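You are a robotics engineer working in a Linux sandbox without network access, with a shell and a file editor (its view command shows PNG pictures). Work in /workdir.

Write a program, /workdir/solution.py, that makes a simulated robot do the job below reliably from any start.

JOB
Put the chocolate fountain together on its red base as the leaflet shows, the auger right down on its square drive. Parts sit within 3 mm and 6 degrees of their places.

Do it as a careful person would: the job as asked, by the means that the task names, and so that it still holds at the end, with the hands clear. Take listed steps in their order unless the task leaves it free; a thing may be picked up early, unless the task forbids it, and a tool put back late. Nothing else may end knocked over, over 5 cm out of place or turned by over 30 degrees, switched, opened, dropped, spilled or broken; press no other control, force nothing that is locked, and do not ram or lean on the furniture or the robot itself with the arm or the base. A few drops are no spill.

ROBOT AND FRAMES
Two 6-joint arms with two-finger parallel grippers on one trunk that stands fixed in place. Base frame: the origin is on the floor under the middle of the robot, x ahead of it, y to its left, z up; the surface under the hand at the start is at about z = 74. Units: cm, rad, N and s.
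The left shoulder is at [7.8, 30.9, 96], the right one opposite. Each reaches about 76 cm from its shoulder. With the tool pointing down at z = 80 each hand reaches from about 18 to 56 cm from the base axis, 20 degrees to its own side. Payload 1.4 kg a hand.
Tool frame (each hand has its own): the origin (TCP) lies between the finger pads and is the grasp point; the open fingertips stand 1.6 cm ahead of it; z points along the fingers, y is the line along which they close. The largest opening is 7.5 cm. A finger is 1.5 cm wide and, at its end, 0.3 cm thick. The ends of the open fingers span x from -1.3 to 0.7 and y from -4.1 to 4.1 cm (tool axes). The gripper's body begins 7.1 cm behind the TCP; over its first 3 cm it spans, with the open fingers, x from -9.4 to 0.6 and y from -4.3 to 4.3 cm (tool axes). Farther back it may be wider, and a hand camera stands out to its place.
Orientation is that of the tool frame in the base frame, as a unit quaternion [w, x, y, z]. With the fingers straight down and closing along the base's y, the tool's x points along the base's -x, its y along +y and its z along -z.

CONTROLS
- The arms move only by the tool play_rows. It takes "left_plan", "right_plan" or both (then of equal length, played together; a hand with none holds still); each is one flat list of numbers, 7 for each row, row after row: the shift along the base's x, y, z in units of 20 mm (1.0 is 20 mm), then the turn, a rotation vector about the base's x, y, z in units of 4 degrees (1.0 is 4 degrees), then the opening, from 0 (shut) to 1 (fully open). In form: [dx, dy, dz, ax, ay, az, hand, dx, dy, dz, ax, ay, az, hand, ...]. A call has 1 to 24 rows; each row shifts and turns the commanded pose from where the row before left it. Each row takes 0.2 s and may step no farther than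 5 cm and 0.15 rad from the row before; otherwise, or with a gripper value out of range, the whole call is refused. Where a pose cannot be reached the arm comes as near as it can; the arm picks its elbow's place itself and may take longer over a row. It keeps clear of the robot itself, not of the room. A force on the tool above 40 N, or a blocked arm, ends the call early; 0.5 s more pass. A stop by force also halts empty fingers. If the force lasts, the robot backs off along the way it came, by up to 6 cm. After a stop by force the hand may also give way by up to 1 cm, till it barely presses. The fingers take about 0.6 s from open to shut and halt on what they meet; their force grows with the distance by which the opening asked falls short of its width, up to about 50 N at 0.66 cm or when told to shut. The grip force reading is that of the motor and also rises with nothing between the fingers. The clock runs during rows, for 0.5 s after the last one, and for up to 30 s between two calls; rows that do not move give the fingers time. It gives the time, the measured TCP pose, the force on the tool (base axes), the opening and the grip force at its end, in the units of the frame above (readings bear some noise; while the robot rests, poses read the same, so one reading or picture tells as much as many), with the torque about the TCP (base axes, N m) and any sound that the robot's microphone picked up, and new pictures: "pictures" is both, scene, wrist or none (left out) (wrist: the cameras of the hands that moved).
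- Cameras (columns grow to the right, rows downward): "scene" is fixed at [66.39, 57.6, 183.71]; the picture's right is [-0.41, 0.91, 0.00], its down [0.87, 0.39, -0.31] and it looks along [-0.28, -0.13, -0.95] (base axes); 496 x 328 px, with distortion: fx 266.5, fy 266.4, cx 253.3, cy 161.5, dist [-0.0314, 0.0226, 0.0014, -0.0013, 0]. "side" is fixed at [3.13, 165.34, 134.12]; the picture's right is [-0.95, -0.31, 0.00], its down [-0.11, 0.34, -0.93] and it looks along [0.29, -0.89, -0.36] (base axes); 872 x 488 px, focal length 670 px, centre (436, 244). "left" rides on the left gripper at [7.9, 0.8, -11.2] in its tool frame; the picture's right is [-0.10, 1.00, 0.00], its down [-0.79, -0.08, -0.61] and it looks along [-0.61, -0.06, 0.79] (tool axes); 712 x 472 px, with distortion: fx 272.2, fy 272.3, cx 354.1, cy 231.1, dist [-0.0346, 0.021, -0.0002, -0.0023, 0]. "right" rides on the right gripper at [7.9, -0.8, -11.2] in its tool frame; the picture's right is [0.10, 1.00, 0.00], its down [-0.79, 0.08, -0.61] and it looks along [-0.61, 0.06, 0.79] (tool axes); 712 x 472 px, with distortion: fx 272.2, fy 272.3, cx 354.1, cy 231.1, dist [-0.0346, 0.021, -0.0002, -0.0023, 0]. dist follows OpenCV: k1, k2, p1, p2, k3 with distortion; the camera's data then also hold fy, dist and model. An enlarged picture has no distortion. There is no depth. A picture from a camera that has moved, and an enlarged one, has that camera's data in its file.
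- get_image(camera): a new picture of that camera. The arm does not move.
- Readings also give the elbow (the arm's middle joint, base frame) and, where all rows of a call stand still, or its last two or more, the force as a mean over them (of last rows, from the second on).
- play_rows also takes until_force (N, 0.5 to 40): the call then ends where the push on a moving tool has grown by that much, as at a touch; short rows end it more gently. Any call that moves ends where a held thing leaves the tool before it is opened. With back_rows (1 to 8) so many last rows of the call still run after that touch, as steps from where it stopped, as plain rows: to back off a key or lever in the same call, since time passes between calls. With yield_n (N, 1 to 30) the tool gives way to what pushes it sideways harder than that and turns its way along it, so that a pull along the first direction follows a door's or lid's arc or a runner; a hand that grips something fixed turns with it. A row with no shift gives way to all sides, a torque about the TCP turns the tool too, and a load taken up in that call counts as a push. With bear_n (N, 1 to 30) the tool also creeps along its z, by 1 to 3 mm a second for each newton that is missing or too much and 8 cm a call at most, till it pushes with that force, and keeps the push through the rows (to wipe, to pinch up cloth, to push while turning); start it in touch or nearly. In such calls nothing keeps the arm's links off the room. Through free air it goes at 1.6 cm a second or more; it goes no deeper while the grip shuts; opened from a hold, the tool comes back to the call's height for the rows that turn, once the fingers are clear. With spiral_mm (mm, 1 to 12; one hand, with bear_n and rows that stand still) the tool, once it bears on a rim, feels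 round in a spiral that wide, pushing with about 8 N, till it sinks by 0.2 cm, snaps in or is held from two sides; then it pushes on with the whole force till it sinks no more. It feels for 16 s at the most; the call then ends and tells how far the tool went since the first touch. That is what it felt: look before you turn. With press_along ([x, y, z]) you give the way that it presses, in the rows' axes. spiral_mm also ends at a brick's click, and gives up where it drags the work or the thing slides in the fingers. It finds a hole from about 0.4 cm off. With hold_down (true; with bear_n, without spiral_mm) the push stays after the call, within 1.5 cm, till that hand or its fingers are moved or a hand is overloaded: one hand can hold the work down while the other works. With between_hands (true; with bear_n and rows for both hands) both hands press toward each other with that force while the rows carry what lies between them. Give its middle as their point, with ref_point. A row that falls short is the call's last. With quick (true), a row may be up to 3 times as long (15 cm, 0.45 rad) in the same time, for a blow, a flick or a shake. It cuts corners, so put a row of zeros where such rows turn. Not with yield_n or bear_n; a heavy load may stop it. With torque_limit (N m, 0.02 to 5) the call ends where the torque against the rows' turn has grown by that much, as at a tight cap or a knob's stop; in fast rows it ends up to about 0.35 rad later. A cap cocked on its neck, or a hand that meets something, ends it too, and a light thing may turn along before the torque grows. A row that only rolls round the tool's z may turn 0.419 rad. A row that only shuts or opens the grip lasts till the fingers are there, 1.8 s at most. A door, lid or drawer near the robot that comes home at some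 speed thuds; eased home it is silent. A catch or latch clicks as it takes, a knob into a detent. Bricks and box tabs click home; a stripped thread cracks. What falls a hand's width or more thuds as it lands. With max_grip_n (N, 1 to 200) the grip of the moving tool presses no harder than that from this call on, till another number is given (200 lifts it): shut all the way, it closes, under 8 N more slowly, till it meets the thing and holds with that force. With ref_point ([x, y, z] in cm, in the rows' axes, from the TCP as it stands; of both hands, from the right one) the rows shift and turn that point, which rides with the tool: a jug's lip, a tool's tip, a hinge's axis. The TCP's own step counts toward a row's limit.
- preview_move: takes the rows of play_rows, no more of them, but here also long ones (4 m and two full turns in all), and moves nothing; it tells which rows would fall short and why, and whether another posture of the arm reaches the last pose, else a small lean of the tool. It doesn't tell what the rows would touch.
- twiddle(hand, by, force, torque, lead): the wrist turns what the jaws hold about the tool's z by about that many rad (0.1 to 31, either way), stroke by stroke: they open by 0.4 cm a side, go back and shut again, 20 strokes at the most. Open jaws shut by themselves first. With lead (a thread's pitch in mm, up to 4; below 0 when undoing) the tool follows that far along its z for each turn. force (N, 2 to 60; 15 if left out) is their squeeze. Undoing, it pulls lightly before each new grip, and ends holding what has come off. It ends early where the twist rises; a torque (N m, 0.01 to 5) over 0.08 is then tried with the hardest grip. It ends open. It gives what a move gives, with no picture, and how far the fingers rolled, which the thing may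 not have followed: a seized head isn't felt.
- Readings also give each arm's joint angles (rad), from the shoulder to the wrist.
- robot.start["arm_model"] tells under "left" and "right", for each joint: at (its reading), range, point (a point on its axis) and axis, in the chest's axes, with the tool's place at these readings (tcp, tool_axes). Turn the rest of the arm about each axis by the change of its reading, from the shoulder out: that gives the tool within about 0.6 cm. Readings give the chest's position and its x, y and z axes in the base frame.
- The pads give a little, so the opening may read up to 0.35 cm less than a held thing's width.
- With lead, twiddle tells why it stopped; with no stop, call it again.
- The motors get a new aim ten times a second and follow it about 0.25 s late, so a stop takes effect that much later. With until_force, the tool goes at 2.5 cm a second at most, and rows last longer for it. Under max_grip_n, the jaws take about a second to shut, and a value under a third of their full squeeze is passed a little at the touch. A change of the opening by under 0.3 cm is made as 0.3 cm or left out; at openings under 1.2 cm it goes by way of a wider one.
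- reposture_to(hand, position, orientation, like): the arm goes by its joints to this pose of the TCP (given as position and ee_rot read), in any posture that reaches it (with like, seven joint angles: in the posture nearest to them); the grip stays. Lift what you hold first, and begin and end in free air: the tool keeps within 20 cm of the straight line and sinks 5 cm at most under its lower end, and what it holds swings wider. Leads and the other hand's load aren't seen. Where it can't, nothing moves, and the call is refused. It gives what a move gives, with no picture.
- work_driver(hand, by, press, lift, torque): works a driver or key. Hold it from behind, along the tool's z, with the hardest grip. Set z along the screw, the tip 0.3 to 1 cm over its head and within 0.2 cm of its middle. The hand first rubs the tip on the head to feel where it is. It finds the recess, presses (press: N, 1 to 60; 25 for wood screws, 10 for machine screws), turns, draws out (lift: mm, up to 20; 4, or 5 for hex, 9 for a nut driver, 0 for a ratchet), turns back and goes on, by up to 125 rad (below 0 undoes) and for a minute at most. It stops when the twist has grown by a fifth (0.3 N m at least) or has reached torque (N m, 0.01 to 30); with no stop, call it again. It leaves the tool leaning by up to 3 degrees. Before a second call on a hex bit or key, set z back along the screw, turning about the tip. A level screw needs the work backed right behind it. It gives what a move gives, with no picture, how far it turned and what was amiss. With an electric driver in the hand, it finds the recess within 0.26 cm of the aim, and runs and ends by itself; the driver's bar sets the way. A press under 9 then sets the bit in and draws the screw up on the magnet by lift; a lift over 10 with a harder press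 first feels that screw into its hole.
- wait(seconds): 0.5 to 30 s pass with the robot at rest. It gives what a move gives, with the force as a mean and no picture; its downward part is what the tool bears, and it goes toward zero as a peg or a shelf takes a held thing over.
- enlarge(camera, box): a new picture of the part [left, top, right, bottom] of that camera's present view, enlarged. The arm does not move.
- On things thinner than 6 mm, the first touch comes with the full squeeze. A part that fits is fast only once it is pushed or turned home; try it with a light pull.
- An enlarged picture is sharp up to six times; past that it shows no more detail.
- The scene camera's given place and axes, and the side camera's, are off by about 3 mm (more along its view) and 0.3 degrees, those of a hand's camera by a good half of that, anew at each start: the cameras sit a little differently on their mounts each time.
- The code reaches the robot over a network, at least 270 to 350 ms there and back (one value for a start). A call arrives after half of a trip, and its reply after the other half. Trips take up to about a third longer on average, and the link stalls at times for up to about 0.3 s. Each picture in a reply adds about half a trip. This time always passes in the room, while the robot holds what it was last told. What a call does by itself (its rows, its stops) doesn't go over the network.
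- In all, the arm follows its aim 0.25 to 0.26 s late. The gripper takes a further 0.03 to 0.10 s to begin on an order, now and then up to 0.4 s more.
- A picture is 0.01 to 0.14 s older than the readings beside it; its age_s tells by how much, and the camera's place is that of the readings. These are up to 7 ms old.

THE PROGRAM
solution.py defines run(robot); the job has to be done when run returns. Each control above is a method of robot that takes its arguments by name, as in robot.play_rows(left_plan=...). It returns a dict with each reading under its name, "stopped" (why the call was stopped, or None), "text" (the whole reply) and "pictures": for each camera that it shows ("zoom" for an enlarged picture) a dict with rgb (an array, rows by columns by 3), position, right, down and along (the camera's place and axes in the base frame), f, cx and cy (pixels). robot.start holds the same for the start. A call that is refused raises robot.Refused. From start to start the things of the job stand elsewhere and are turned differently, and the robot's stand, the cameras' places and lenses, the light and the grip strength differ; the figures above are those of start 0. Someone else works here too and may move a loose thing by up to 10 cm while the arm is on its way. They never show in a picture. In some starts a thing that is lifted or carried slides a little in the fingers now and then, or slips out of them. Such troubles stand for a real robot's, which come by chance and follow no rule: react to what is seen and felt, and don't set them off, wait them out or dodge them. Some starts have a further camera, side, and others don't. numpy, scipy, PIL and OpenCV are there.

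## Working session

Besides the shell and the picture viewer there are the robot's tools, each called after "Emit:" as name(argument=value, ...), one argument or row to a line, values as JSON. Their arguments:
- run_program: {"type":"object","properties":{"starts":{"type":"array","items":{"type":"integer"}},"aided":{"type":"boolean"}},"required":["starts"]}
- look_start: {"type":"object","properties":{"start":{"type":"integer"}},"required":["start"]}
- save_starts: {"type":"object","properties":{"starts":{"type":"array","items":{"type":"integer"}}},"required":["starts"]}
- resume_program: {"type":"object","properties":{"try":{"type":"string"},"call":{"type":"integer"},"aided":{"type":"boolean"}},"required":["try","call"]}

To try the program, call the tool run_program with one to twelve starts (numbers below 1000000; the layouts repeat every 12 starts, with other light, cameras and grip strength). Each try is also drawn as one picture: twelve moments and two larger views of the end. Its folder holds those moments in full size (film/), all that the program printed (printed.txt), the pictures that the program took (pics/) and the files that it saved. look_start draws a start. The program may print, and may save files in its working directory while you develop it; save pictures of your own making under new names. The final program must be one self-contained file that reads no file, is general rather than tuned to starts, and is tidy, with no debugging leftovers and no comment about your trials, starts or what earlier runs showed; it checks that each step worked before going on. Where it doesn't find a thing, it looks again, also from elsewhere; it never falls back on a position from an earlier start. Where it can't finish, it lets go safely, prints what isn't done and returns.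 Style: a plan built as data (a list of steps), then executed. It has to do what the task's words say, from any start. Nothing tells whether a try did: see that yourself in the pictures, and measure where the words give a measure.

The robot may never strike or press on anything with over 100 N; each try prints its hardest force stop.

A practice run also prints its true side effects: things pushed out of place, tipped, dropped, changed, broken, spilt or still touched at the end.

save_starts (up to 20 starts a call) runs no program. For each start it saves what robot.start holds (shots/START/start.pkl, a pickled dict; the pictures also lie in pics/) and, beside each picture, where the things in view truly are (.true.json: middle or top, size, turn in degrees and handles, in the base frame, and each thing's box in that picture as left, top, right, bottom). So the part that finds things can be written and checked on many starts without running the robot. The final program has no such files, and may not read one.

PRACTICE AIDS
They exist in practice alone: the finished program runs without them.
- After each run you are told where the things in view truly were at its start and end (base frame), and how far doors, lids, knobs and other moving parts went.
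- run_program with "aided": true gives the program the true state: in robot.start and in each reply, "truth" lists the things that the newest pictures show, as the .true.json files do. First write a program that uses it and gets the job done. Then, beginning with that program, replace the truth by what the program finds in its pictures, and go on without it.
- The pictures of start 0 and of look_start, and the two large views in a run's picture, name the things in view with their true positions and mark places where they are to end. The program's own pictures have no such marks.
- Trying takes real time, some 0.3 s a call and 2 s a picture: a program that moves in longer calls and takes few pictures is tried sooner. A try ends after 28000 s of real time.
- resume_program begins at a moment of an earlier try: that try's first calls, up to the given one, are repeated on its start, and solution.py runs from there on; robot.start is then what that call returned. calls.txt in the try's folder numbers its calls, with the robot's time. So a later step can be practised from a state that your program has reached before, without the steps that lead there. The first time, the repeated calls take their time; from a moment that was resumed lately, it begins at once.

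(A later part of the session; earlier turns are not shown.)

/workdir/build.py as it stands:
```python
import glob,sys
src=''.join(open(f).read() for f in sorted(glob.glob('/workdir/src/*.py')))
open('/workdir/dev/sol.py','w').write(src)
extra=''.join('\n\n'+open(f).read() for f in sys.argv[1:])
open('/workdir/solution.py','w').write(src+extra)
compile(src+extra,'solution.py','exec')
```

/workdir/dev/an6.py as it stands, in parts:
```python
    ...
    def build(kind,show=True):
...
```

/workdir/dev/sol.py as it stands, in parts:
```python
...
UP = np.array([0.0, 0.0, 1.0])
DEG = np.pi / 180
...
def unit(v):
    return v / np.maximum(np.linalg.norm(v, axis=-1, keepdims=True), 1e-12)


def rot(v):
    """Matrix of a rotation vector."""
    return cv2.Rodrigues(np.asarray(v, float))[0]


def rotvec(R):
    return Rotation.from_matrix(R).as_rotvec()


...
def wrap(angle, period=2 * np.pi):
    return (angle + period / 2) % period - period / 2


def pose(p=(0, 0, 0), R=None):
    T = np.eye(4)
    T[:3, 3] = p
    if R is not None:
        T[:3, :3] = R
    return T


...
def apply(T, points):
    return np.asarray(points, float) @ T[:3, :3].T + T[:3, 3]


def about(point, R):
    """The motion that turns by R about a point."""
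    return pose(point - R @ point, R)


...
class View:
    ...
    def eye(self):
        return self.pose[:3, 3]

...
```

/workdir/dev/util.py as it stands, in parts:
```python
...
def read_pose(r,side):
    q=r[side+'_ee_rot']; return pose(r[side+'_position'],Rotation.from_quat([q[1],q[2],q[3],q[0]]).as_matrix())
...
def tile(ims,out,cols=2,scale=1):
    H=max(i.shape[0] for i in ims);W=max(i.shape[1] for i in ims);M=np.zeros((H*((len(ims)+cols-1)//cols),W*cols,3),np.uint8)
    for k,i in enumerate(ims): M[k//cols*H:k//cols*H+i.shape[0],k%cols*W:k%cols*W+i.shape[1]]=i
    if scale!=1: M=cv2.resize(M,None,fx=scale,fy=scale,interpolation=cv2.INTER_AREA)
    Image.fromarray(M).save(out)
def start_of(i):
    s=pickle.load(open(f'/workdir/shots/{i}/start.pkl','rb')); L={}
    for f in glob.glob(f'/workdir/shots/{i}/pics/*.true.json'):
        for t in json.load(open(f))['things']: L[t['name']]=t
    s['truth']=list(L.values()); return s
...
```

```bash
cd /workdir
cat > src/d_chain.py <<'EOF'


# -------------------------------------------------------------- kinematics

JOINTS = [0, 1, 3, 4, 5, 6]


def turn_about(axis, angles):
    return Rotation.from_rotvec(np.multiply.outer(angles, np.eye(3)[axis])).as_matrix()


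class Chain:
    """An arm's nominal geometry: a yaw, three pitches, a wrist yaw and a roll."""

    STRAIGHT = np.array([0, 0, np.pi / 2, 0, np.pi / 2, 0])

    def __init__(self, start, side):
        model = start["arm_model"][side]
        at, points, axes = (np.array(model[k], float)[JOINTS] for k in ("at", "point", "axis"))
        self.limits = np.array(model["range"], float)[JOINTS].T
        link = pose(start["chest position"], np.array(start["chest axes"]).T)
        for i in range(6):
            step = about(points[i], rot(unit(axes[i]) * (self.STRAIGHT[i] - at[i])))
            points[i], axes[i] = apply(link, points[i]), link[:3, :3] @ axes[i]
            link = link @ step
        tool = link @ pose(model["tcp"], np.array(model["tool_axes"]).T)
        wrist = np.array([points[4, 0], points[0, 1], points[5, 2]])
        self.signs = np.sign(axes[np.arange(6), [2, 1, 1, 1, 2, 0]])
        self.hub = np.array([*points[0, :2], points[1, 2]])
        self.links = np.diff([self.hub, *points[1:4], wrist], axis=0) * [1, 0, 1]
        self.square = np.round(tool[:3, :3])
        self.grip = self.square.T @ (tool[:3, 3] - wrist)

    def frames(self, q):
        """Tool poses, and each joint's point and axis, for rows of joint angles."""
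        a = (np.atleast_2d(q) - self.STRAIGHT) * self.signs
        R = turn_about(2, a[:, 0])
        points, axes = [np.tile(self.hub, (len(a), 1))], [R[:, :, 2]]
        for i, axis in zip((1, 2, 3, 4), (1, 1, 1, 2)):
            points.append(points[-1] + R @ self.links[i - 1])
            axes.append(R[:, :, axis])
            R = R @ turn_about(axis, a[:, i])
        points.append(points[-1])
        axes.append(R[:, :, 0])
        R = R @ turn_about(0, a[:, 5]) @ self.square
        T = np.tile(np.eye(4), (len(a), 1, 1))
        T[:, :3, :3], T[:, :3, 3] = R, points[-1] + R @ self.grip
        return T, np.stack(points, 1), np.stack(axes, 1) * self.signs[:, None]

    def forward(self, q):
        return self.frames(q)[0][0]

    def jacobian(self, q):
        T, points, axes = (part[0] for part in self.frames(q))
        return np.vstack([np.cross(axes, T[:3, 3] - points).T, axes.T])

    def inverse(self, T):
        """Joint angles for rows of tool poses, and by how much the arm could stretch more."""
        T = np.reshape(T, (-1, 4, 4))
        wrist = T[:, :3, 3] - T[:, :3, :3] @ self.grip - self.hub
        swivel = np.arctan2(wrist[:, 1], wrist[:, 0])
        M = turn_about(2, -swivel) @ T[:, :3, :3] @ self.square.T
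        pitch, side = np.arctan2(-M[:, 2, 0], M[:, 0, 0]), np.arcsin(np.clip(M[:, 1, 0], -1, 1))
        roll = np.arctan2(-M[:, 1, 2], M[:, 1, 1])
        shoulder, upper, fore, hand = self.links[:, 0] - 1j * self.links[:, 2]
        span = (np.hypot(wrist[:, 0], wrist[:, 1]) - 1j * wrist[:, 2]
                - shoulder - hand * np.exp(1j * pitch))
        cosine = (abs(span) ** 2 + abs(upper) ** 2 - abs(fore) ** 2) / (2 * abs(span) * abs(upper))
        lift = np.angle(span / upper) - np.arccos(np.clip(cosine, -1, 1))
        bend = np.angle((span - upper * np.exp(1j * lift)) / fore)
        a = wrap(np.c_[swivel, lift, bend - lift, pitch - bend, side, roll])
        return a * self.signs + self.STRAIGHT, abs(upper) + abs(fore) - abs(span)


def tool_axes(heading, tilt):
    """Fingers down, then tipped toward the heading; the camera sits on the other side."""
    return rot(heading * UP) @ rot([0, -tilt, 0]) @ np.diag([-1.0, 1, -1])
EOF
cat > dev/exp3.py <<'EOF'
import pickle
def run(robot):
    LOG=[]
    st=robot.start
    def rd(r,side):
        q=r[side+'_ee_rot']; return pose(r[side+'_position'],Rotation.from_quat([q[1],q[2],q[3],q[0]]).as_matrix())
    K={s:Chain(st,s) for s in('left','right')}
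    cmd={s:rd(st,s) for s in K}
    def go(Ts,tag,still=0,n=None):
        a={}
        if n is None: n=int(max(max(1,np.ceil(np.linalg.norm(Ts[s][:3,3]-cmd[s][:3,3])/2.5),np.ceil(np.linalg.norm(rotvec(Ts[s][:3,:3]@cmd[s][:3,:3].T))/0.12)) for s in K))
        for s in K:
            T=Ts[s];d=T[:3,3]-cmd[s][:3,3]; w=rotvec(T[:3,:3]@cmd[s][:3,:3].T)
            rows=[list(d/n/2)+list(w/n/DEG/4)+[1]]*n+[[0]*6+[1]]*still
            a[s+'_plan']=[float(x) for r in rows for x in r]; cmd[s]=T
        r=robot.play_rows(**a); r.pop('truth',None);LOG.append((tag,dict(Ts),r)); return r
    for rr,z,t in[(36,101,45),(52,100,50),(68,90,58)]:
        Ts={s:pose(K[s].hub*[1,1,0]+[rr*np.cos(h),rr*np.sin(h),z],tool_axes(h,t*DEG)) for s,h in(('left',-0.1),('right',0.1))}
        go(Ts,'goto',3)
        q0={s:K[s].inverse(Ts[s])[0][0] for s in K}
        sc=np.array([.4,1,-1,1,1,1])
        for k in list(range(1,11))+list(range(9,-11,-1))+list(range(-9,5)):
            go({s:K[s].forward(q0[s]+sc*k*0.003) for s in K},f'ramp {rr} {k}')
        for k,n in[(20,1),(0,1),(20,4),(0,4),(40,4),(0,10)]:
            go({s:K[s].forward(q0[s]+sc*k*0.003*.7) for s in K},f'step {rr} {k} {n}',n=max(n,2 if k else 2))
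            go(cmd,f'still {rr}')
    pickle.dump((st,LOG),open('log.pkl','wb'))
EOF
python3 build.py dev/exp3.py; cd dev; python3 - <<'EOF'
from util import *
for i in (0,3):
  s=start_of(i)
  for side in('left','right'):
    K=Chain(s,side);q=np.array(s[side+'_joint angles'])[JOINTS];T=K.forward(q);print(T[:3,3]-s[side+'_position'],rotvec(T[:3,:3]@read_pose(s,side)[:3,:3].T)*1000,(K.inverse(T)[0]-q)*1000,K.signs)
print(K.links,K.grip,K.hub)
EOF
```

```text
[-0.03 -0.02 -0.02] [-1.24 -0.02  0.95] [[ 0. -0.  0.  0.  0.  0.]] [-1.  1.  1.  1.  1. -1.]
[ 0.01 -0.02  0.04] [ 1.83 -2.24 -1.06] [[-0. -0.  0. -0.  0. -0.]] [ 1.  1.  1.  1. -1.  1.]
[ 0.    0.03 -0.01] [ 0.37 -0.16  0.96] [[-0. -0.  0. -0.  0.  0.]] [-1.  1.  1.  1.  1. -1.]
[-0.02  0.02  0.04] [-1.15 -2.08  0.1 ] [[ 0. -0.  0.  0.  0.  0.]] [ 1.  1.  1.  1. -1.  1.]
[[ 2.    0.    0.  ]
 [-0.   -0.   26.4 ]
 [24.49  0.    6.  ]
 [ 7.41 -0.    0.01]] [ 4.4  -0.   16.63] [  6.   -29.99  96.  ]
```

Emit:
run_program(
  starts=[3,5],
)

```text
start 3: the program ran to its end; ended at 191 s after 171 calls; force stops 0; side effects: none; picture: runs/009_start3/film.png
truly, at the start (base frame, cm): fountain base middle [51.5, 6.5, 79.1], turned -137.0 degrees; fountain bowl middle [66.6, 25.4, 76.1], turned -53.0 degrees; fountain auger middle [25.8, -5.8, 83.2], turned -138.0 degrees; fountain tower middle [43.3, 17.0, 81.7], turned -29.0 degrees; large fountain tier middle [41.3, -15.1, 75.6], turned -130.0 degrees; middle fountain tier middle [34.6, -35.8, 75.6], turned -20.0 degrees; small fountain tier middle [66.3, -7.0, 75.6], turned 131.0 degrees; fountain crown middle [72.9, 3.8, 75.3], turned 77.0 degrees; peg board middle [29.5, -2.5, 75.1], turned -138.0 degrees
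truly, at the end (base frame, cm): fountain base middle [51.5, 6.5, 79.1], turned -137.0 degrees; fountain bowl middle [66.6, 25.4, 76.1], turned -53.0 degrees; fountain auger middle [25.8, -5.8, 83.2], turned -138.0 degrees; fountain tower middle [43.3, 17.0, 81.7], turned -29.0 degrees; large fountain tier middle [41.3, -15.1, 75.6], turned -130.0 degrees; middle fountain tier middle [34.6, -35.8, 75.6], turned -20.0 degrees; small fountain tier middle [66.3, -7.0, 75.6], turned 131.0 degrees; fountain crown middle [72.9, 3.8, 75.3], turned 77.0 degrees; leaflet middle [97.1, 2.0, 87.3], turned -139.0 degrees

start 5: the program ran to its end; ended at 208 s after 171 calls; force stops 0; side effects: none; picture: runs/009_start5/film.png
truly, at the start (base frame, cm): fountain base middle [51.1, 6.6, 79.1], turned -137.0 degrees; fountain bowl middle [64.0, 25.0, 76.1], turned -135.0 degrees; fountain auger middle [25.0, -8.8, 83.2], turned -144.0 degrees; fountain tower middle [37.3, 11.7, 81.7], turned -160.0 degrees; large fountain tier middle [49.6, -18.9, 75.6], turned -144.0 degrees; middle fountain tier middle [30.4, -26.8, 75.6], turned -23.0 degrees; small fountain tier middle [71.6, 8.7, 75.6], turned 52.0 degrees; fountain crown middle [59.9, -4.0, 75.3], turned -38.0 degrees; peg board middle [29.0, -5.9, 75.1], turned -144.0 degrees
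truly, at the end (base frame, cm): fountain base middle [51.1, 6.6, 79.1], turned -137.0 degrees; fountain bowl middle [64.0, 25.0, 76.1], turned -135.0 degrees; fountain auger middle [25.0, -8.8, 83.2], turned -144.0 degrees; fountain tower middle [37.3, 11.7, 81.7], turned -160.0 degrees; large fountain tier middle [49.6, -18.9, 75.6], turned -144.0 degrees; middle fountain tier middle [30.4, -26.8, 75.6], turned -23.0 degrees; small fountain tier middle [71.6, 8.7, 75.6], turned 52.0 degrees; fountain crown middle [59.9, -4.0, 75.3], turned -38.0 degrees; leaflet middle [96.3, 2.7, 87.3], turned -134.0 degrees
```

```bash
ls /workdir/runs
```

```text
002_start1
003_start1
004_start8
006_start2
006_start8
007_start0
008_start10
008_start8
009_start3
009_start5
```

```bash
cd /workdir && ls && wc -l src/*.py dev/*.py && cat src/a_geometry.py src/b_shapes.py
```

```text
build.py
dev
mont.py
pics
runs
shots
solution.py
src
start0
   66 src/a_geometry.py
   82 src/b_shapes.py
  263 src/c_vision.py
   77 src/d_chain.py
    8 dev/an1.py
   11 dev/an2.py
   15 dev/an3.py
   26 dev/an4.py
   11 dev/an5.py
   32 dev/an6.py
   31 dev/exp1.py
   27 dev/exp2.py
   27 dev/exp3.py
   23 dev/geo0.py
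   43 dev/kin0.py
  104 dev/meas.py
  488 dev/sol.py
   32 dev/util.py
 1366 total
import cv2
import numpy as np
from scipy.spatial import ConvexHull
from scipy.spatial.transform import Rotation

UP = np.array([0.0, 0.0, 1.0])
DEG = np.pi / 180


# ---------------------------------------------------------------- geometry

def unit(v):
    return v / np.maximum(np.linalg.norm(v, axis=-1, keepdims=True), 1e-12)


def rot(v):
    """Matrix of a rotation vector."""
    return cv2.Rodrigues(np.asarray(v, float))[0]


def rotvec(R):
    return Rotation.from_matrix(R).as_rotvec()


def swing(a, b):
    """The smallest rotation that takes direction a to direction b."""
    axis = np.cross(a, b)
    return rot(unit(axis) * np.arctan2(np.linalg.norm(axis), a @ b))


def wrap(angle, period=2 * np.pi):
    return (angle + period / 2) % period - period / 2


def pose(p=(0, 0, 0), R=None):
    T = np.eye(4)
    T[:3, 3] = p
    if R is not None:
        T[:3, :3] = R
    return T


def inv(T):
    return pose(-T[:3, :3].T @ T[:3, 3], T[:3, :3].T)


def apply(T, points):
    return np.asarray(points, float) @ T[:3, :3].T + T[:3, 3]


def about(point, R):
    """The motion that turns by R about a point."""
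    return pose(point - R @ point, R)


def shifted(T, by):
    return pose(T[:3, 3] + by, T[:3, :3])


def lean(T):
    """Angle between the z axis of a pose and the vertical."""
    return np.arccos(np.clip(T[2, 2], -1, 1))


def yaw(T):
    return np.arctan2(T[1, 0] - T[0, 1], T[0, 0] + T[1, 1])


# ------------------------------------------------------------------ shapes

class Shape:
    """A turned part: a closed profile of (radius, height, shows an edge)."""

    def __init__(self, profile):
        table = np.array(profile, float)
        self.r, self.z, self.crease = table[:, 0], table[:, 1], table[:, 2] > 0
        self.dr, self.dz = np.roll(self.r, -1) - self.r, np.roll(self.z, -1) - self.z
        self.radius, self.height = self.r.max(), self.z.max()

    def edges(self, eye, step):
        """Points and tangents of the rings and outlines that an eye might see."""
        points, tangents = [], []
        for r, z in zip(self.r[self.crease], self.z[self.crease]):
            a = np.linspace(0, 2 * np.pi, max(12, int(2 * np.pi * r / step)), endpoint=False)
            points.append(np.c_[r * np.cos(a), r * np.sin(a), np.full(len(a), z)])
            tangents.append(np.c_[-np.sin(a), np.cos(a), 0 * a])
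        off_axis, bearing = max(np.hypot(eye[0], eye[1]), 1e-6), np.arctan2(eye[1], eye[0])
        for r, z, dr, dz in zip(self.r, self.z, self.dr, self.dz):
            cosine = (dz * r - dr * (z - eye[2])) / (dz * off_axis) if dz > 0 else 2
            count = int(round(np.hypot(dr, dz) / step))
            if abs(cosine) < 1 and count:
                share = (np.arange(count)[:, None] + 0.5) / count
                for a in bearing + np.array([-1, 1]) * np.arccos(cosine):
                    line = np.array([dr * np.cos(a), dr * np.sin(a), dz])
                    points.append([r * np.cos(a), r * np.sin(a), z] + share * line)
                    tangents.append(np.tile(unit(line), (count, 1)))
        return np.vstack(points), np.vstack(tangents)

    def hides(self, eye, points):
        """Which points the part covers, as seen from the eye."""
        hidden = np.zeros(len(points), bool)
        way = unit(eye - points)
        reach = np.linalg.norm(eye - points, axis=1)
        middle = np.array([0, 0, self.height / 2]) - points
        along = np.clip((middle * way).sum(1), 0, reach)
        near = (np.linalg.norm(middle - along[:, None] * way, axis=1)
                < np.hypot(self.radius, self.height / 2) + 0.1)
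        q, d, reach = points[near], way[near], reach[near, None]
        dd, qd, qq = ((u[:, :2] * v[:, :2]).sum(1)[:, None] for u, v in ((d, d), (q, d), (q, q)))
        level = self.dz * self.r - self.dr * self.z
        u, v = level + self.dr * q[:, 2:], self.dr * d[:, 2:]
        a, b, c = self.dz ** 2 * dd - v * v, self.dz ** 2 * qd - u * v, self.dz ** 2 * qq - u * u
        a = np.where(abs(a) < 1e-12, 1e-12, a)
        square = b * b - a * c
        root = np.sqrt(np.maximum(square, 0))
        for t in ((-b - root) / a, (-b + root) / a):
            r, z = np.sqrt(np.maximum(dd * t * t + 2 * qd * t + qq, 0)), q[:, 2:] + t * d[:, 2:]
            share = (((r - self.r) * self.dr + (z - self.z) * self.dz)
                     / (self.dr ** 2 + self.dz ** 2))
            hidden[near] |= ((square > -1e-9) & (t > 0.06) & (t < reach) & (share >= 0)
                             & (share <= 1)
                             & (abs(self.dz * r - self.dr * z - level) < 1e-3)).any(1)
        return hidden


def tier(rim, collar, bulge):
    return Shape([(rim - 0.3, 0, 0), (rim, 0, 1), (rim - 0.2, 0.5, 1),
                  ((rim + collar) / 2, bulge, 0), (collar, 2.0, 1), (collar, 3.2, 1),
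                  (collar - 0.3, 3.2, 1), (collar - 0.3, 1.7, 0)])


SHAPES = {
    "base": Shape([(0, 0, 0), (7.3, 0, 0), (7.3, 0.4, 0), (7.65, 0.5, 0), (7.65, 1.0, 0),
                   (6.65, 6.1, 0), (6.45, 6.65, 0), (6.0, 6.95, 0), (5.6, 7.0, 1),
                   (0.75, 7.0, 1), (0.75, 8.55, 0), (0.6, 8.7, 0), (0, 8.7, 0)]),
    "bowl": Shape([(0.8, 0, 0), (5.25, 0, 1), (8.97, 2.85, 1), (8.97, 4.1, 1), (8.62, 4.1, 1),
                   (8.62, 2.72, 1), (5.2, 0.4, 1), (1.65, 0.4, 1), (1.65, 1.65, 1),
                   (1.5, 1.8, 1), (0.8, 1.8, 1)]),
    "tower": Shape([(1.85, 0, 0), (2.4, 0, 1), (2.4, 5.6, 1), (2.15, 5.7, 0), (2.15, 8.75, 1),
                    (1.9, 8.85, 0), (1.9, 11.8, 1), (1.65, 11.9, 0), (1.65, 15.3, 0),
                    (1.58, 15.4, 1), (1.44, 15.4, 1), (1.44, 1.8, 0), (1.75, 1.6, 0)]),
    "large": tier(6.7, 2.55, 1.6),
    "middle": tier(5.5, 2.3, 1.37),
    "small": tier(4.3, 2.05, 1.2),
    "crown": Shape([(1.75, 0, 0), (2.05, 0, 1), (2.05, 1.1, 1), (2.7, 2.7, 1), (2.45, 2.7, 1),
                    (1.25, 1.5, 1), (1.25, 1.1, 0), (1.75, 1.1, 0)]),
    "auger": Shape([(0, 0, 0), (0.52, 0, 0), (0.52, 16.3, 0), (0.44, 16.4, 1), (0, 16.4, 0)]),
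}
```

```bash
cd /workdir && cat src/c_vision.py src/d_chain.py dev/util.py dev/exp3.py
```

```text
# ------------------------------------------------------------------ vision

class Solid:
    """A convex piece of the gripper that blocks the view."""

    def __init__(self, corners):
        self.planes = ConvexHull(corners).equations

    def hides(self, eye, points):
        start = self.planes[:, :3] @ eye + self.planes[:, 3]
        slope = (points - eye) @ self.planes[:, :3].T
        share = -start / np.where(abs(slope) < 1e-9, 1e-9, slope)
        enter = np.where(slope < 0, share, 0).max(1)
        leave = np.where(slope >= 0, share, 1).min(1)
        return np.maximum(enter, 0) < np.minimum(leave, 1)


def gripper_solids(width):
    half = width / 2
    outline = [(0.8, 0.45, 1.75), (-0.9, 0.45, 1.75), (0.8, 2.65, -5.9), (-6.5, 2.65, -5.9)]
    fingers = [Solid([(x, side * (half + y), z) for x, thick, z in outline for y in (-0.08, thick)])
               for side in (-1, 1)]
    body = Solid([(x, y, z) for x in (-9.4, 0.8) for y in (-5, 5) for z in (-20, -5.85)])
    wide = Solid([(x, y, z) for x in (-9.4, 0.8) for y in (-half - 2.7, half + 2.7)
                  for z in (-7.5, -5.85)])
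    return fingers + [body, wide]


class View:
    """A picture without distortion, with the camera's pose and what blocks its view."""

    BINS = 8

    def __init__(self, picture, blockers=()):
        self.blockers = list(blockers)
        axes = np.array([picture["right"], picture["down"], picture["along"]], float).T
        self.pose = pose(picture["position"], Rotation.from_matrix(axes).as_matrix())
        self.f = float(picture["f"])
        self.centre = np.array([picture["cx"], picture["cy"]], float) - 0.5
        image = picture["rgb"].astype(np.float32)
        self.size = np.array(image.shape[1::-1])
        valid = np.ones(image.shape[:2], np.float32)
        if picture.get("dist") is not None:
            (cx, cy), f = self.centre, self.f
            source = np.array([[f, 0, cx], [0, picture.get("fy", f), cy], [0, 0, 1]])
            target = np.array([[f, 0, cx], [0, f, cy], [0, 0, 1]])
            maps = cv2.initUndistortRectifyMap(source, np.array(picture["dist"], float), None,
                                               target, tuple(map(int, self.size)), cv2.CV_32FC1)
            image = cv2.remap(image, *maps, cv2.INTER_CUBIC, borderMode=cv2.BORDER_REPLICATE)
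            valid = cv2.remap(valid, *maps, cv2.INTER_LINEAR)
        self.valid = cv2.erode((valid > 0.9).astype(np.uint8), np.ones((5, 5), np.uint8),
                               borderValue=0) > 0
        self.rgb = np.clip(image, 0, 255)
        self.image = cv2.GaussianBlur(16 * np.sqrt(self.rgb + 12), (0, 0), 0.6)
        across = np.linalg.norm(self.image[:, 2:] - self.image[:, :-2], axis=2)
        self.grain = 1.2 + 0.75 * float(np.percentile(across, 40))
        self._maps = None

    @property
    def eye(self):
        return self.pose[:3, 3]

    def project(self, points):
        q = (np.asarray(points, float) - self.eye) @ self.pose[:3, :3]
        return self.centre + self.f * q[..., :2] / np.maximum(q[..., 2:], 1e-3)

    def rays(self, pixels):
        flat = (np.asarray(pixels, float) - self.centre) / self.f
        return unit(np.concatenate([flat, np.ones_like(flat[..., :1])], -1) @ self.pose[:3, :3].T)

    def on_level(self, pixels, z):
        rays = self.rays(pixels)
        return self.eye + rays * (z - self.eye[2]) / rays[..., 2:]

    def shows(self, pixels):
        at = np.round(pixels).astype(int)
        inside = ((at >= 0) & (at < self.size)).all(1)
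        inside[inside] = self.valid[at[inside, 1], at[inside, 0]]
        return inside

    def edge_maps(self):
        """For each direction, how clearly an edge runs across it at each pixel (0 to 1)."""
        if self._maps is None:
            smooth = cv2.GaussianBlur(self.image, (0, 0), 0.8)
            gx, gy = (cv2.Sobel(smooth, -1, *order) / 4 for order in ((1, 0), (0, 1)))
            xx, xy, yy = (gx * gx).sum(2), (gx * gy).sum(2), (gy * gy).sum(2)
            power = [np.sqrt(np.maximum(c * c * xx + 2 * c * s * xy + s * s * yy, 0))
                     for a in np.arange(self.BINS) * np.pi / self.BINS
                     for c, s in [(np.float32(np.cos(a)), np.float32(np.sin(a)))]]
            self._maps = []
            for k in range(self.BINS):
                clear = np.maximum(power[k] - 1.6 * power[(k + self.BINS // 2) % self.BINS], 0)
                clear = clear * clear / (clear * clear + (2 * self.grain) ** 2) * self.valid
                self._maps.append(cv2.GaussianBlur(clear.astype(np.float32), (0, 0), 0.9))
        return self._maps

    def find_edges(self, pixels, normals, reach):
        """Offsets and weights of the strongest edges along each normal."""
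        steps = np.arange(-reach - 1.5, reach + 1.6, 0.5)
        tangents = normals[:, ::-1] * [1, -1]
        line = pixels[:, None] + steps[None, :, None] * normals[:, None]
        profile = sum(cv2.remap(self.image, (line + k * tangents[:, None]).astype(np.float32),
                                None, cv2.INTER_LINEAR, borderMode=cv2.BORDER_REPLICATE)
                      for k in (-1.3, 0, 1.3)) / 3
        slope = np.linalg.norm(profile[:, 3:] - profile[:, :-3], axis=2)
        left, mid, right = slope[:, :-2], slope[:, 1:-1], slope[:, 2:]
        peak = (mid > left) & (mid >= right)
        offsets = (steps[1:-4] + 0.75
                   + 0.25 * (left - right) / np.minimum(left + right - 2 * mid, -1e-6) * peak)
        return offsets, peak * mid ** 3 / (mid ** 3 + (1.6 * self.grain) ** 3)


def outline(view, parts, others=(), spacing=3.0, most=700):
    """Points and tangents of the edges of some placed parts that are in plain view."""
    points, tangents = [], []
    for shape, T in parts:
        eye = apply(inv(T), view.eye)
        distance = np.linalg.norm(eye - [0, 0, shape.height / 2])
        p, t = shape.edges(eye, max(0.08, spacing * distance / view.f))
        points.append(apply(T, p))
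        tangents.append(t @ T[:3, :3].T)
    points, tangents = np.vstack(points), np.vstack(tangents)
    keep = view.shows(view.project(points)) & ((points - view.eye) @ view.pose[:3, 2] > 1)
    points, tangents = points[keep], tangents[keep]
    for shape, T in [*parts, *others, *view.blockers]:
        keep = ~shape.hides(apply(inv(T), view.eye), apply(inv(T), points))
        points, tangents = points[keep], tangents[keep]
    pick = np.unique(np.linspace(0, len(points) - 1, min(most, len(points))).astype(int))
    return points[pick], tangents[pick]


def in_picture(view, points, tangents):
    pixels = view.project(points)
    return pixels, unit(view.project(points + 0.01 * tangents) - pixels)[:, ::-1] * [1, -1]


def best_shifts(view, pixels, normals, reach, count):
    """The picture shifts under which an outline lies best on the picture's edges."""
    maps, side = view.edge_maps(), 2 * reach + 1
    bins = np.round(np.arctan2(normals[:, 1], normals[:, 0]) / np.pi * view.BINS).astype(int)
    total = np.zeros((side, side), np.float32)
    for (x, y), k in zip(np.round(pixels).astype(int) - reach, bins % view.BINS):
        patch = maps[k][max(y, 0):max(y + side, 0), max(x, 0):max(x + side, 0)]
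        top, left = max(-y, 0), max(-x, 0)
        total[top:top + patch.shape[0], left:left + patch.shape[1]] += patch
    ys, xs = np.nonzero(total >= cv2.dilate(total, np.ones((5, 5), np.uint8)))
    order = np.argsort(-total[ys, xs])[:count]
    return [(total[ys[i], xs[i]] / len(pixels), np.array([xs[i], ys[i]]) - reach) for i in order]


class Fit:
    """The rigid motion that lays the edges of some parts on a picture's edges.

    The prior is a list of (point, shift covariance, turn covariance about that point).
    """

    def __init__(self, view, parts, prior, others=()):
        self.view, self.start, self.others = view, list(parts), list(others)
        self.pivot = np.mean([apply(T, [0, 0, s.height / 2]) for s, T in parts], 0)
        self.spread = 1e-10 * np.eye(6)
        for point, shift, turn in prior:
            lever = np.vstack([np.cross(np.eye(3), self.pivot - point).T, np.eye(3)])
            self.spread[:3, :3] += shift
            self.spread += lever @ turn @ lever.T
        self.stiff = np.linalg.inv(self.spread)
        self.twist, self.support, self.count = np.zeros(6), 0.0, 0
        self.doubt = self.spread

    @property
    def motion(self):
        return shifted(about(self.pivot, rot(self.twist[3:])), self.twist[:3])

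    @property
    def parts(self):
        return [(shape, self.motion @ T) for shape, T in self.start]

    def slopes(self, points):
        """Derivative of each point's pixel by the twist."""
        view = self.view
        q = (points - view.eye) @ view.pose[:3, :3]
        by_shift = view.f / q[:, 2, None, None] * (
            view.pose[:3, :2].T - (q[:, :2] / q[:, 2:])[:, :, None] * view.pose[:3, 2])
        arm = points - self.pivot - self.twist[:3]
        return np.concatenate([by_shift, np.cross(arm[:, None], by_shift)], 2)

    def pull(self, points, normals, targets, weigh, steps):
        """Move the outline toward its target pixels."""
        own = apply(inv(self.motion), points)
        for _ in range(steps):
            moved = apply(self.motion, own)
            gap, weight = weigh(((targets - self.view.project(moved)) * normals).sum(1))
            slope = np.einsum("ni,nij->nj", normals, self.slopes(moved))
            weighted = slope.T * weight * min(1.0, 120 / len(points))
            self.doubt = np.linalg.inv(weighted @ slope + self.stiff)
            self.twist = self.twist + self.doubt @ (weighted @ gap - self.stiff @ self.twist)

    def refine(self, widths=(2.5, 1.6, 1.0, 0.7)):
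        for width in widths:
            points, tangents = outline(self.view, self.parts, self.others)
            self.count, self.support = len(points), 0.0
            if self.count < 12:
                return self
            pixels, normals = in_picture(self.view, points, tangents)
            offsets, strength = self.view.find_edges(pixels, normals, np.ceil(2.5 * width))

            def weigh(moved):
                gaps = offsets + moved[:, None]
                liking = strength * np.exp(-0.5 * (gaps / width) ** 2)
                best = np.arange(len(gaps)), liking.argmax(1)
                self.support = float(liking[best].mean())
                return gaps[best], liking[best] / width ** 2

            self.pull(points, normals, pixels, weigh, 4)
        return self

    @property
    def merit(self):
        surprise = self.twist @ self.stiff @ self.twist
        return self.support * min(1, self.count / 60) - 0.003 * surprise

    def search(self, tries=3):
        """Look for the parts all over the prior's spread, then refine."""
        view, origin, seeds = self.view, self.twist.copy(), []
        points, _ = outline(view, self.parts, self.others)
        if len(points) < 12:
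            return self
        slope = self.slopes(points)
        middle = slope.mean(0)
        image_spread = middle @ self.spread @ middle.T
        reach = int(np.clip(3 * np.sqrt(np.linalg.eigvalsh(image_spread)[-1]), 3, 150))
        gain = self.spread @ middle.T @ np.linalg.inv(image_spread + 1e-6 * np.eye(2))
        values, vectors = np.linalg.eigh(self.spread - gain @ middle @ self.spread)
        root = vectors * np.sqrt(np.maximum(values, 0))
        _, blur, ways = np.linalg.svd(slope.reshape(-1, 6) @ root / np.sqrt(len(points)),
                                      full_matrices=False)
        ranges = [np.linspace(-2, 2, 2 * int(min(most, b / 1.5)) + 1) * (b >= 1.5)
                  for b, most in zip(blur, (3, 1))]
        for a in ranges[0]:
            for b in ranges[1]:
                self.twist = origin + root @ (a * ways[0] + b * ways[1])
                points, tangents = outline(view, self.parts, self.others, most=250)
                if len(points) >= 12:
                    pixels, normals = in_picture(view, points, tangents)
                    seeds += [(score, self.twist, points, pixels + shift, normals)
                              for score, shift in best_shifts(view, pixels, normals, reach, 2)]
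        best = None
        for _, twist, points, targets, normals in sorted(seeds, key=lambda s: -s[0])[:tries]:
            self.twist = twist
            self.pull(points, normals, targets, lambda gap: (gap, np.full(len(gap), 0.2)), 4)
            self.refine()
            if best is None or self.merit > best[0]:
                best = (self.merit, self.twist, self.support, self.count, self.doubt)
        if best is not None:
            _, self.twist, self.support, self.count, self.doubt = best
        return self


def spread(point, shift=0.0, turn=0.0):
    """One term of a prior, from standard deviations along the base's axes."""
    return (np.asarray(point, float), np.diag(np.broadcast_to(shift, 3) ** 2.0),
            np.diag(np.broadcast_to(turn, 3) ** 2.0))


# -------------------------------------------------------------- kinematics

JOINTS = [0, 1, 3, 4, 5, 6]


def turn_about(axis, angles):
    return Rotation.from_rotvec(np.multiply.outer(angles, np.eye(3)[axis])).as_matrix()


class Chain:
    """An arm's nominal geometry: a yaw, three pitches, a wrist yaw and a roll."""

    STRAIGHT = np.array([0, 0, np.pi / 2, 0, np.pi / 2, 0])

    def __init__(self, start, side):
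        model = start["arm_model"][side]
        at, points, axes = (np.array(model[k], float)[JOINTS] for k in ("at", "point", "axis"))
        self.limits = np.array(model["range"], float)[JOINTS].T
        link = pose(start["chest position"], np.array(start["chest axes"]).T)
        for i in range(6):
            step = about(points[i], rot(unit(axes[i]) * (self.STRAIGHT[i] - at[i])))
            points[i], axes[i] = apply(link, points[i]), link[:3, :3] @ axes[i]
            link = link @ step
        tool = link @ pose(model["tcp"], np.array(model["tool_axes"]).T)
        wrist = np.array([points[4, 0], points[0, 1], points[5, 2]])
        self.signs = np.sign(axes[np.arange(6), [2, 1, 1, 1, 2, 0]])
        self.hub = np.array([*points[0, :2], points[1, 2]])
        self.links = np.diff([self.hub, *points[1:4], wrist], axis=0) * [1, 0, 1]
        self.square = np.round(tool[:3, :3])
        self.grip = self.square.T @ (tool[:3, 3] - wrist)

    def frames(self, q):
        """Tool poses, and each joint's point and axis, for rows of joint angles."""
        a = (np.atleast_2d(q) - self.STRAIGHT) * self.signs
        R = turn_about(2, a[:, 0])
        points, axes = [np.tile(self.hub, (len(a), 1))], [R[:, :, 2]]
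        for i, axis in zip((1, 2, 3, 4), (1, 1, 1, 2)):
            points.append(points[-1] + R @ self.links[i - 1])
            axes.append(R[:, :, axis])
            R = R @ turn_about(axis, a[:, i])
        points.append(points[-1])
        axes.append(R[:, :, 0])
        R = R @ turn_about(0, a[:, 5]) @ self.square
        T = np.tile(np.eye(4), (len(a), 1, 1))
        T[:, :3, :3], T[:, :3, 3] = R, points[-1] + R @ self.grip
        return T, np.stack(points, 1), np.stack(axes, 1) * self.signs[:, None]

    def forward(self, q):
        return self.frames(q)[0][0]

    def jacobian(self, q):
        T, points, axes = (part[0] for part in self.frames(q))
        return np.vstack([np.cross(axes, T[:3, 3] - points).T, axes.T])

    def inverse(self, T):
        """Joint angles for rows of tool poses, and by how much the arm could stretch more."""
        T = np.reshape(T, (-1, 4, 4))
        wrist = T[:, :3, 3] - T[:, :3, :3] @ self.grip - self.hub
        swivel = np.arctan2(wrist[:, 1], wrist[:, 0])
        M = turn_about(2, -swivel) @ T[:, :3, :3] @ self.square.T
        pitch, side = np.arctan2(-M[:, 2, 0], M[:, 0, 0]), np.arcsin(np.clip(M[:, 1, 0], -1, 1))
        roll = np.arctan2(-M[:, 1, 2], M[:, 1, 1])
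        shoulder, upper, fore, hand = self.links[:, 0] - 1j * self.links[:, 2]
        span = (np.hypot(wrist[:, 0], wrist[:, 1]) - 1j * wrist[:, 2]
                - shoulder - hand * np.exp(1j * pitch))
        cosine = (abs(span) ** 2 + abs(upper) ** 2 - abs(fore) ** 2) / (2 * abs(span) * abs(upper))
        lift = np.angle(span / upper) - np.arccos(np.clip(cosine, -1, 1))
        bend = np.angle((span - upper * np.exp(1j * lift)) / fore)
        a = wrap(np.c_[swivel, lift, bend - lift, pitch - bend, side, roll])
        return a * self.signs + self.STRAIGHT, abs(upper) + abs(fore) - abs(span)


def tool_axes(heading, tilt):
    """Fingers down, then tipped toward the heading; the camera sits on the other side."""
    return rot(heading * UP) @ rot([0, -tilt, 0]) @ np.diag([-1.0, 1, -1])
import sys,pickle,json,time,glob,os
sys.path.insert(0,'/workdir/dev')
from sol import *
from PIL import Image
np.set_printoptions(suppress=True,linewidth=200,precision=2)
NAMES={'fountain base':'base','fountain bowl':'bowl','fountain auger':'auger','fountain tower':'tower','large fountain tier':'large','middle fountain tier':'middle','small fountain tier':'small','fountain crown':'crown'}
def true_things(lst):
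    out={}
    for t in lst:
        n=NAMES.get(t['name'])
        if n and t['tilt']<3: out[n]=pose([*t['centre'][:2],t['foot_top_z'][0]],rot([0,0,t['yaw']*DEG]))@pose([0,0.4*(n=='base'),0])
    return out
def read_pose(r,side):
    q=r[side+'_ee_rot']; return pose(r[side+'_position'],Rotation.from_quat([q[1],q[2],q[3],q[0]]).as_matrix())
def draw(view,parts,im=None,col=(255,0,255),k=1,others=()):
    if im is None: im=cv2.resize(view.rgb.astype(np.uint8),None,fx=k,fy=k,interpolation=cv2.INTER_CUBIC)
    if parts:
        p,_=outline(view,parts,others,most=3000)
        for a in (view.project(p)+.5)*k-.5: cv2.circle(im,tuple((a*16).astype(int)),8,col,-1,cv2.LINE_AA,4)
    return im
def tile(ims,out,cols=2,scale=1):
    H=max(i.shape[0] for i in ims);W=max(i.shape[1] for i in ims);M=np.zeros((H*((len(ims)+cols-1)//cols),W*cols,3),np.uint8)
    for k,i in enumerate(ims): M[k//cols*H:k//cols*H+i.shape[0],k%cols*W:k%cols*W+i.shape[1]]=i
    if scale!=1: M=cv2.resize(M,None,fx=scale,fy=scale,interpolation=cv2.INTER_AREA)
    Image.fromarray(M).save(out)
def start_of(i):
    s=pickle.load(open(f'/workdir/shots/{i}/start.pkl','rb')); L={}
    for f in glob.glob(f'/workdir/shots/{i}/pics/*.true.json'):
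        for t in json.load(open(f))['things']: L[t['name']]=t
    s['truth']=list(L.values()); return s
def wrist_view(r,side):
    T=read_pose(r,side); return View(r['pictures'][side],[(s,T) for s in gripper_solids(r[side+'_width'])])
import pickle
def run(robot):
    LOG=[]
    st=robot.start
    def rd(r,side):
        q=r[side+'_ee_rot']; return pose(r[side+'_position'],Rotation.from_quat([q[1],q[2],q[3],q[0]]).as_matrix())
    K={s:Chain(st,s) for s in('left','right')}
    cmd={s:rd(st,s) for s in K}
    def go(Ts,tag,still=0,n=None):
        a={}
        if n is None: n=int(max(max(1,np.ceil(np.linalg.norm(Ts[s][:3,3]-cmd[s][:3,3])/2.5),np.ceil(np.linalg.norm(rotvec(Ts[s][:3,:3]@cmd[s][:3,:3].T))/0.12)) for s in K))
        for s in K:
            T=Ts[s];d=T[:3,3]-cmd[s][:3,3]; w=rotvec(T[:3,:3]@cmd[s][:3,:3].T)
            rows=[list(d/n/2)+list(w/n/DEG/4)+[1]]*n+[[0]*6+[1]]*still
            a[s+'_plan']=[float(x) for r in rows for x in r]; cmd[s]=T
        r=robot.play_rows(**a); r.pop('truth',None);LOG.append((tag,dict(Ts),r)); return r
    for rr,z,t in[(36,101,45),(52,100,50),(68,90,58)]:
        Ts={s:pose(K[s].hub*[1,1,0]+[rr*np.cos(h),rr*np.sin(h),z],tool_axes(h,t*DEG)) for s,h in(('left',-0.1),('right',0.1))}
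        go(Ts,'goto',3)
        q0={s:K[s].inverse(Ts[s])[0][0] for s in K}
        sc=np.array([.4,1,-1,1,1,1])
        for k in list(range(1,11))+list(range(9,-11,-1))+list(range(-9,5)):
            go({s:K[s].forward(q0[s]+sc*k*0.003) for s in K},f'ramp {rr} {k}')
        for k,n in[(20,1),(0,1),(20,4),(0,4),(40,4),(0,10)]:
            go({s:K[s].forward(q0[s]+sc*k*0.003*.7) for s in K},f'step {rr} {k} {n}',n=max(n,2 if k else 2))
            go(cmd,f'still {rr}')
    pickle.dump((st,LOG),open('log.pkl','wb'))
```

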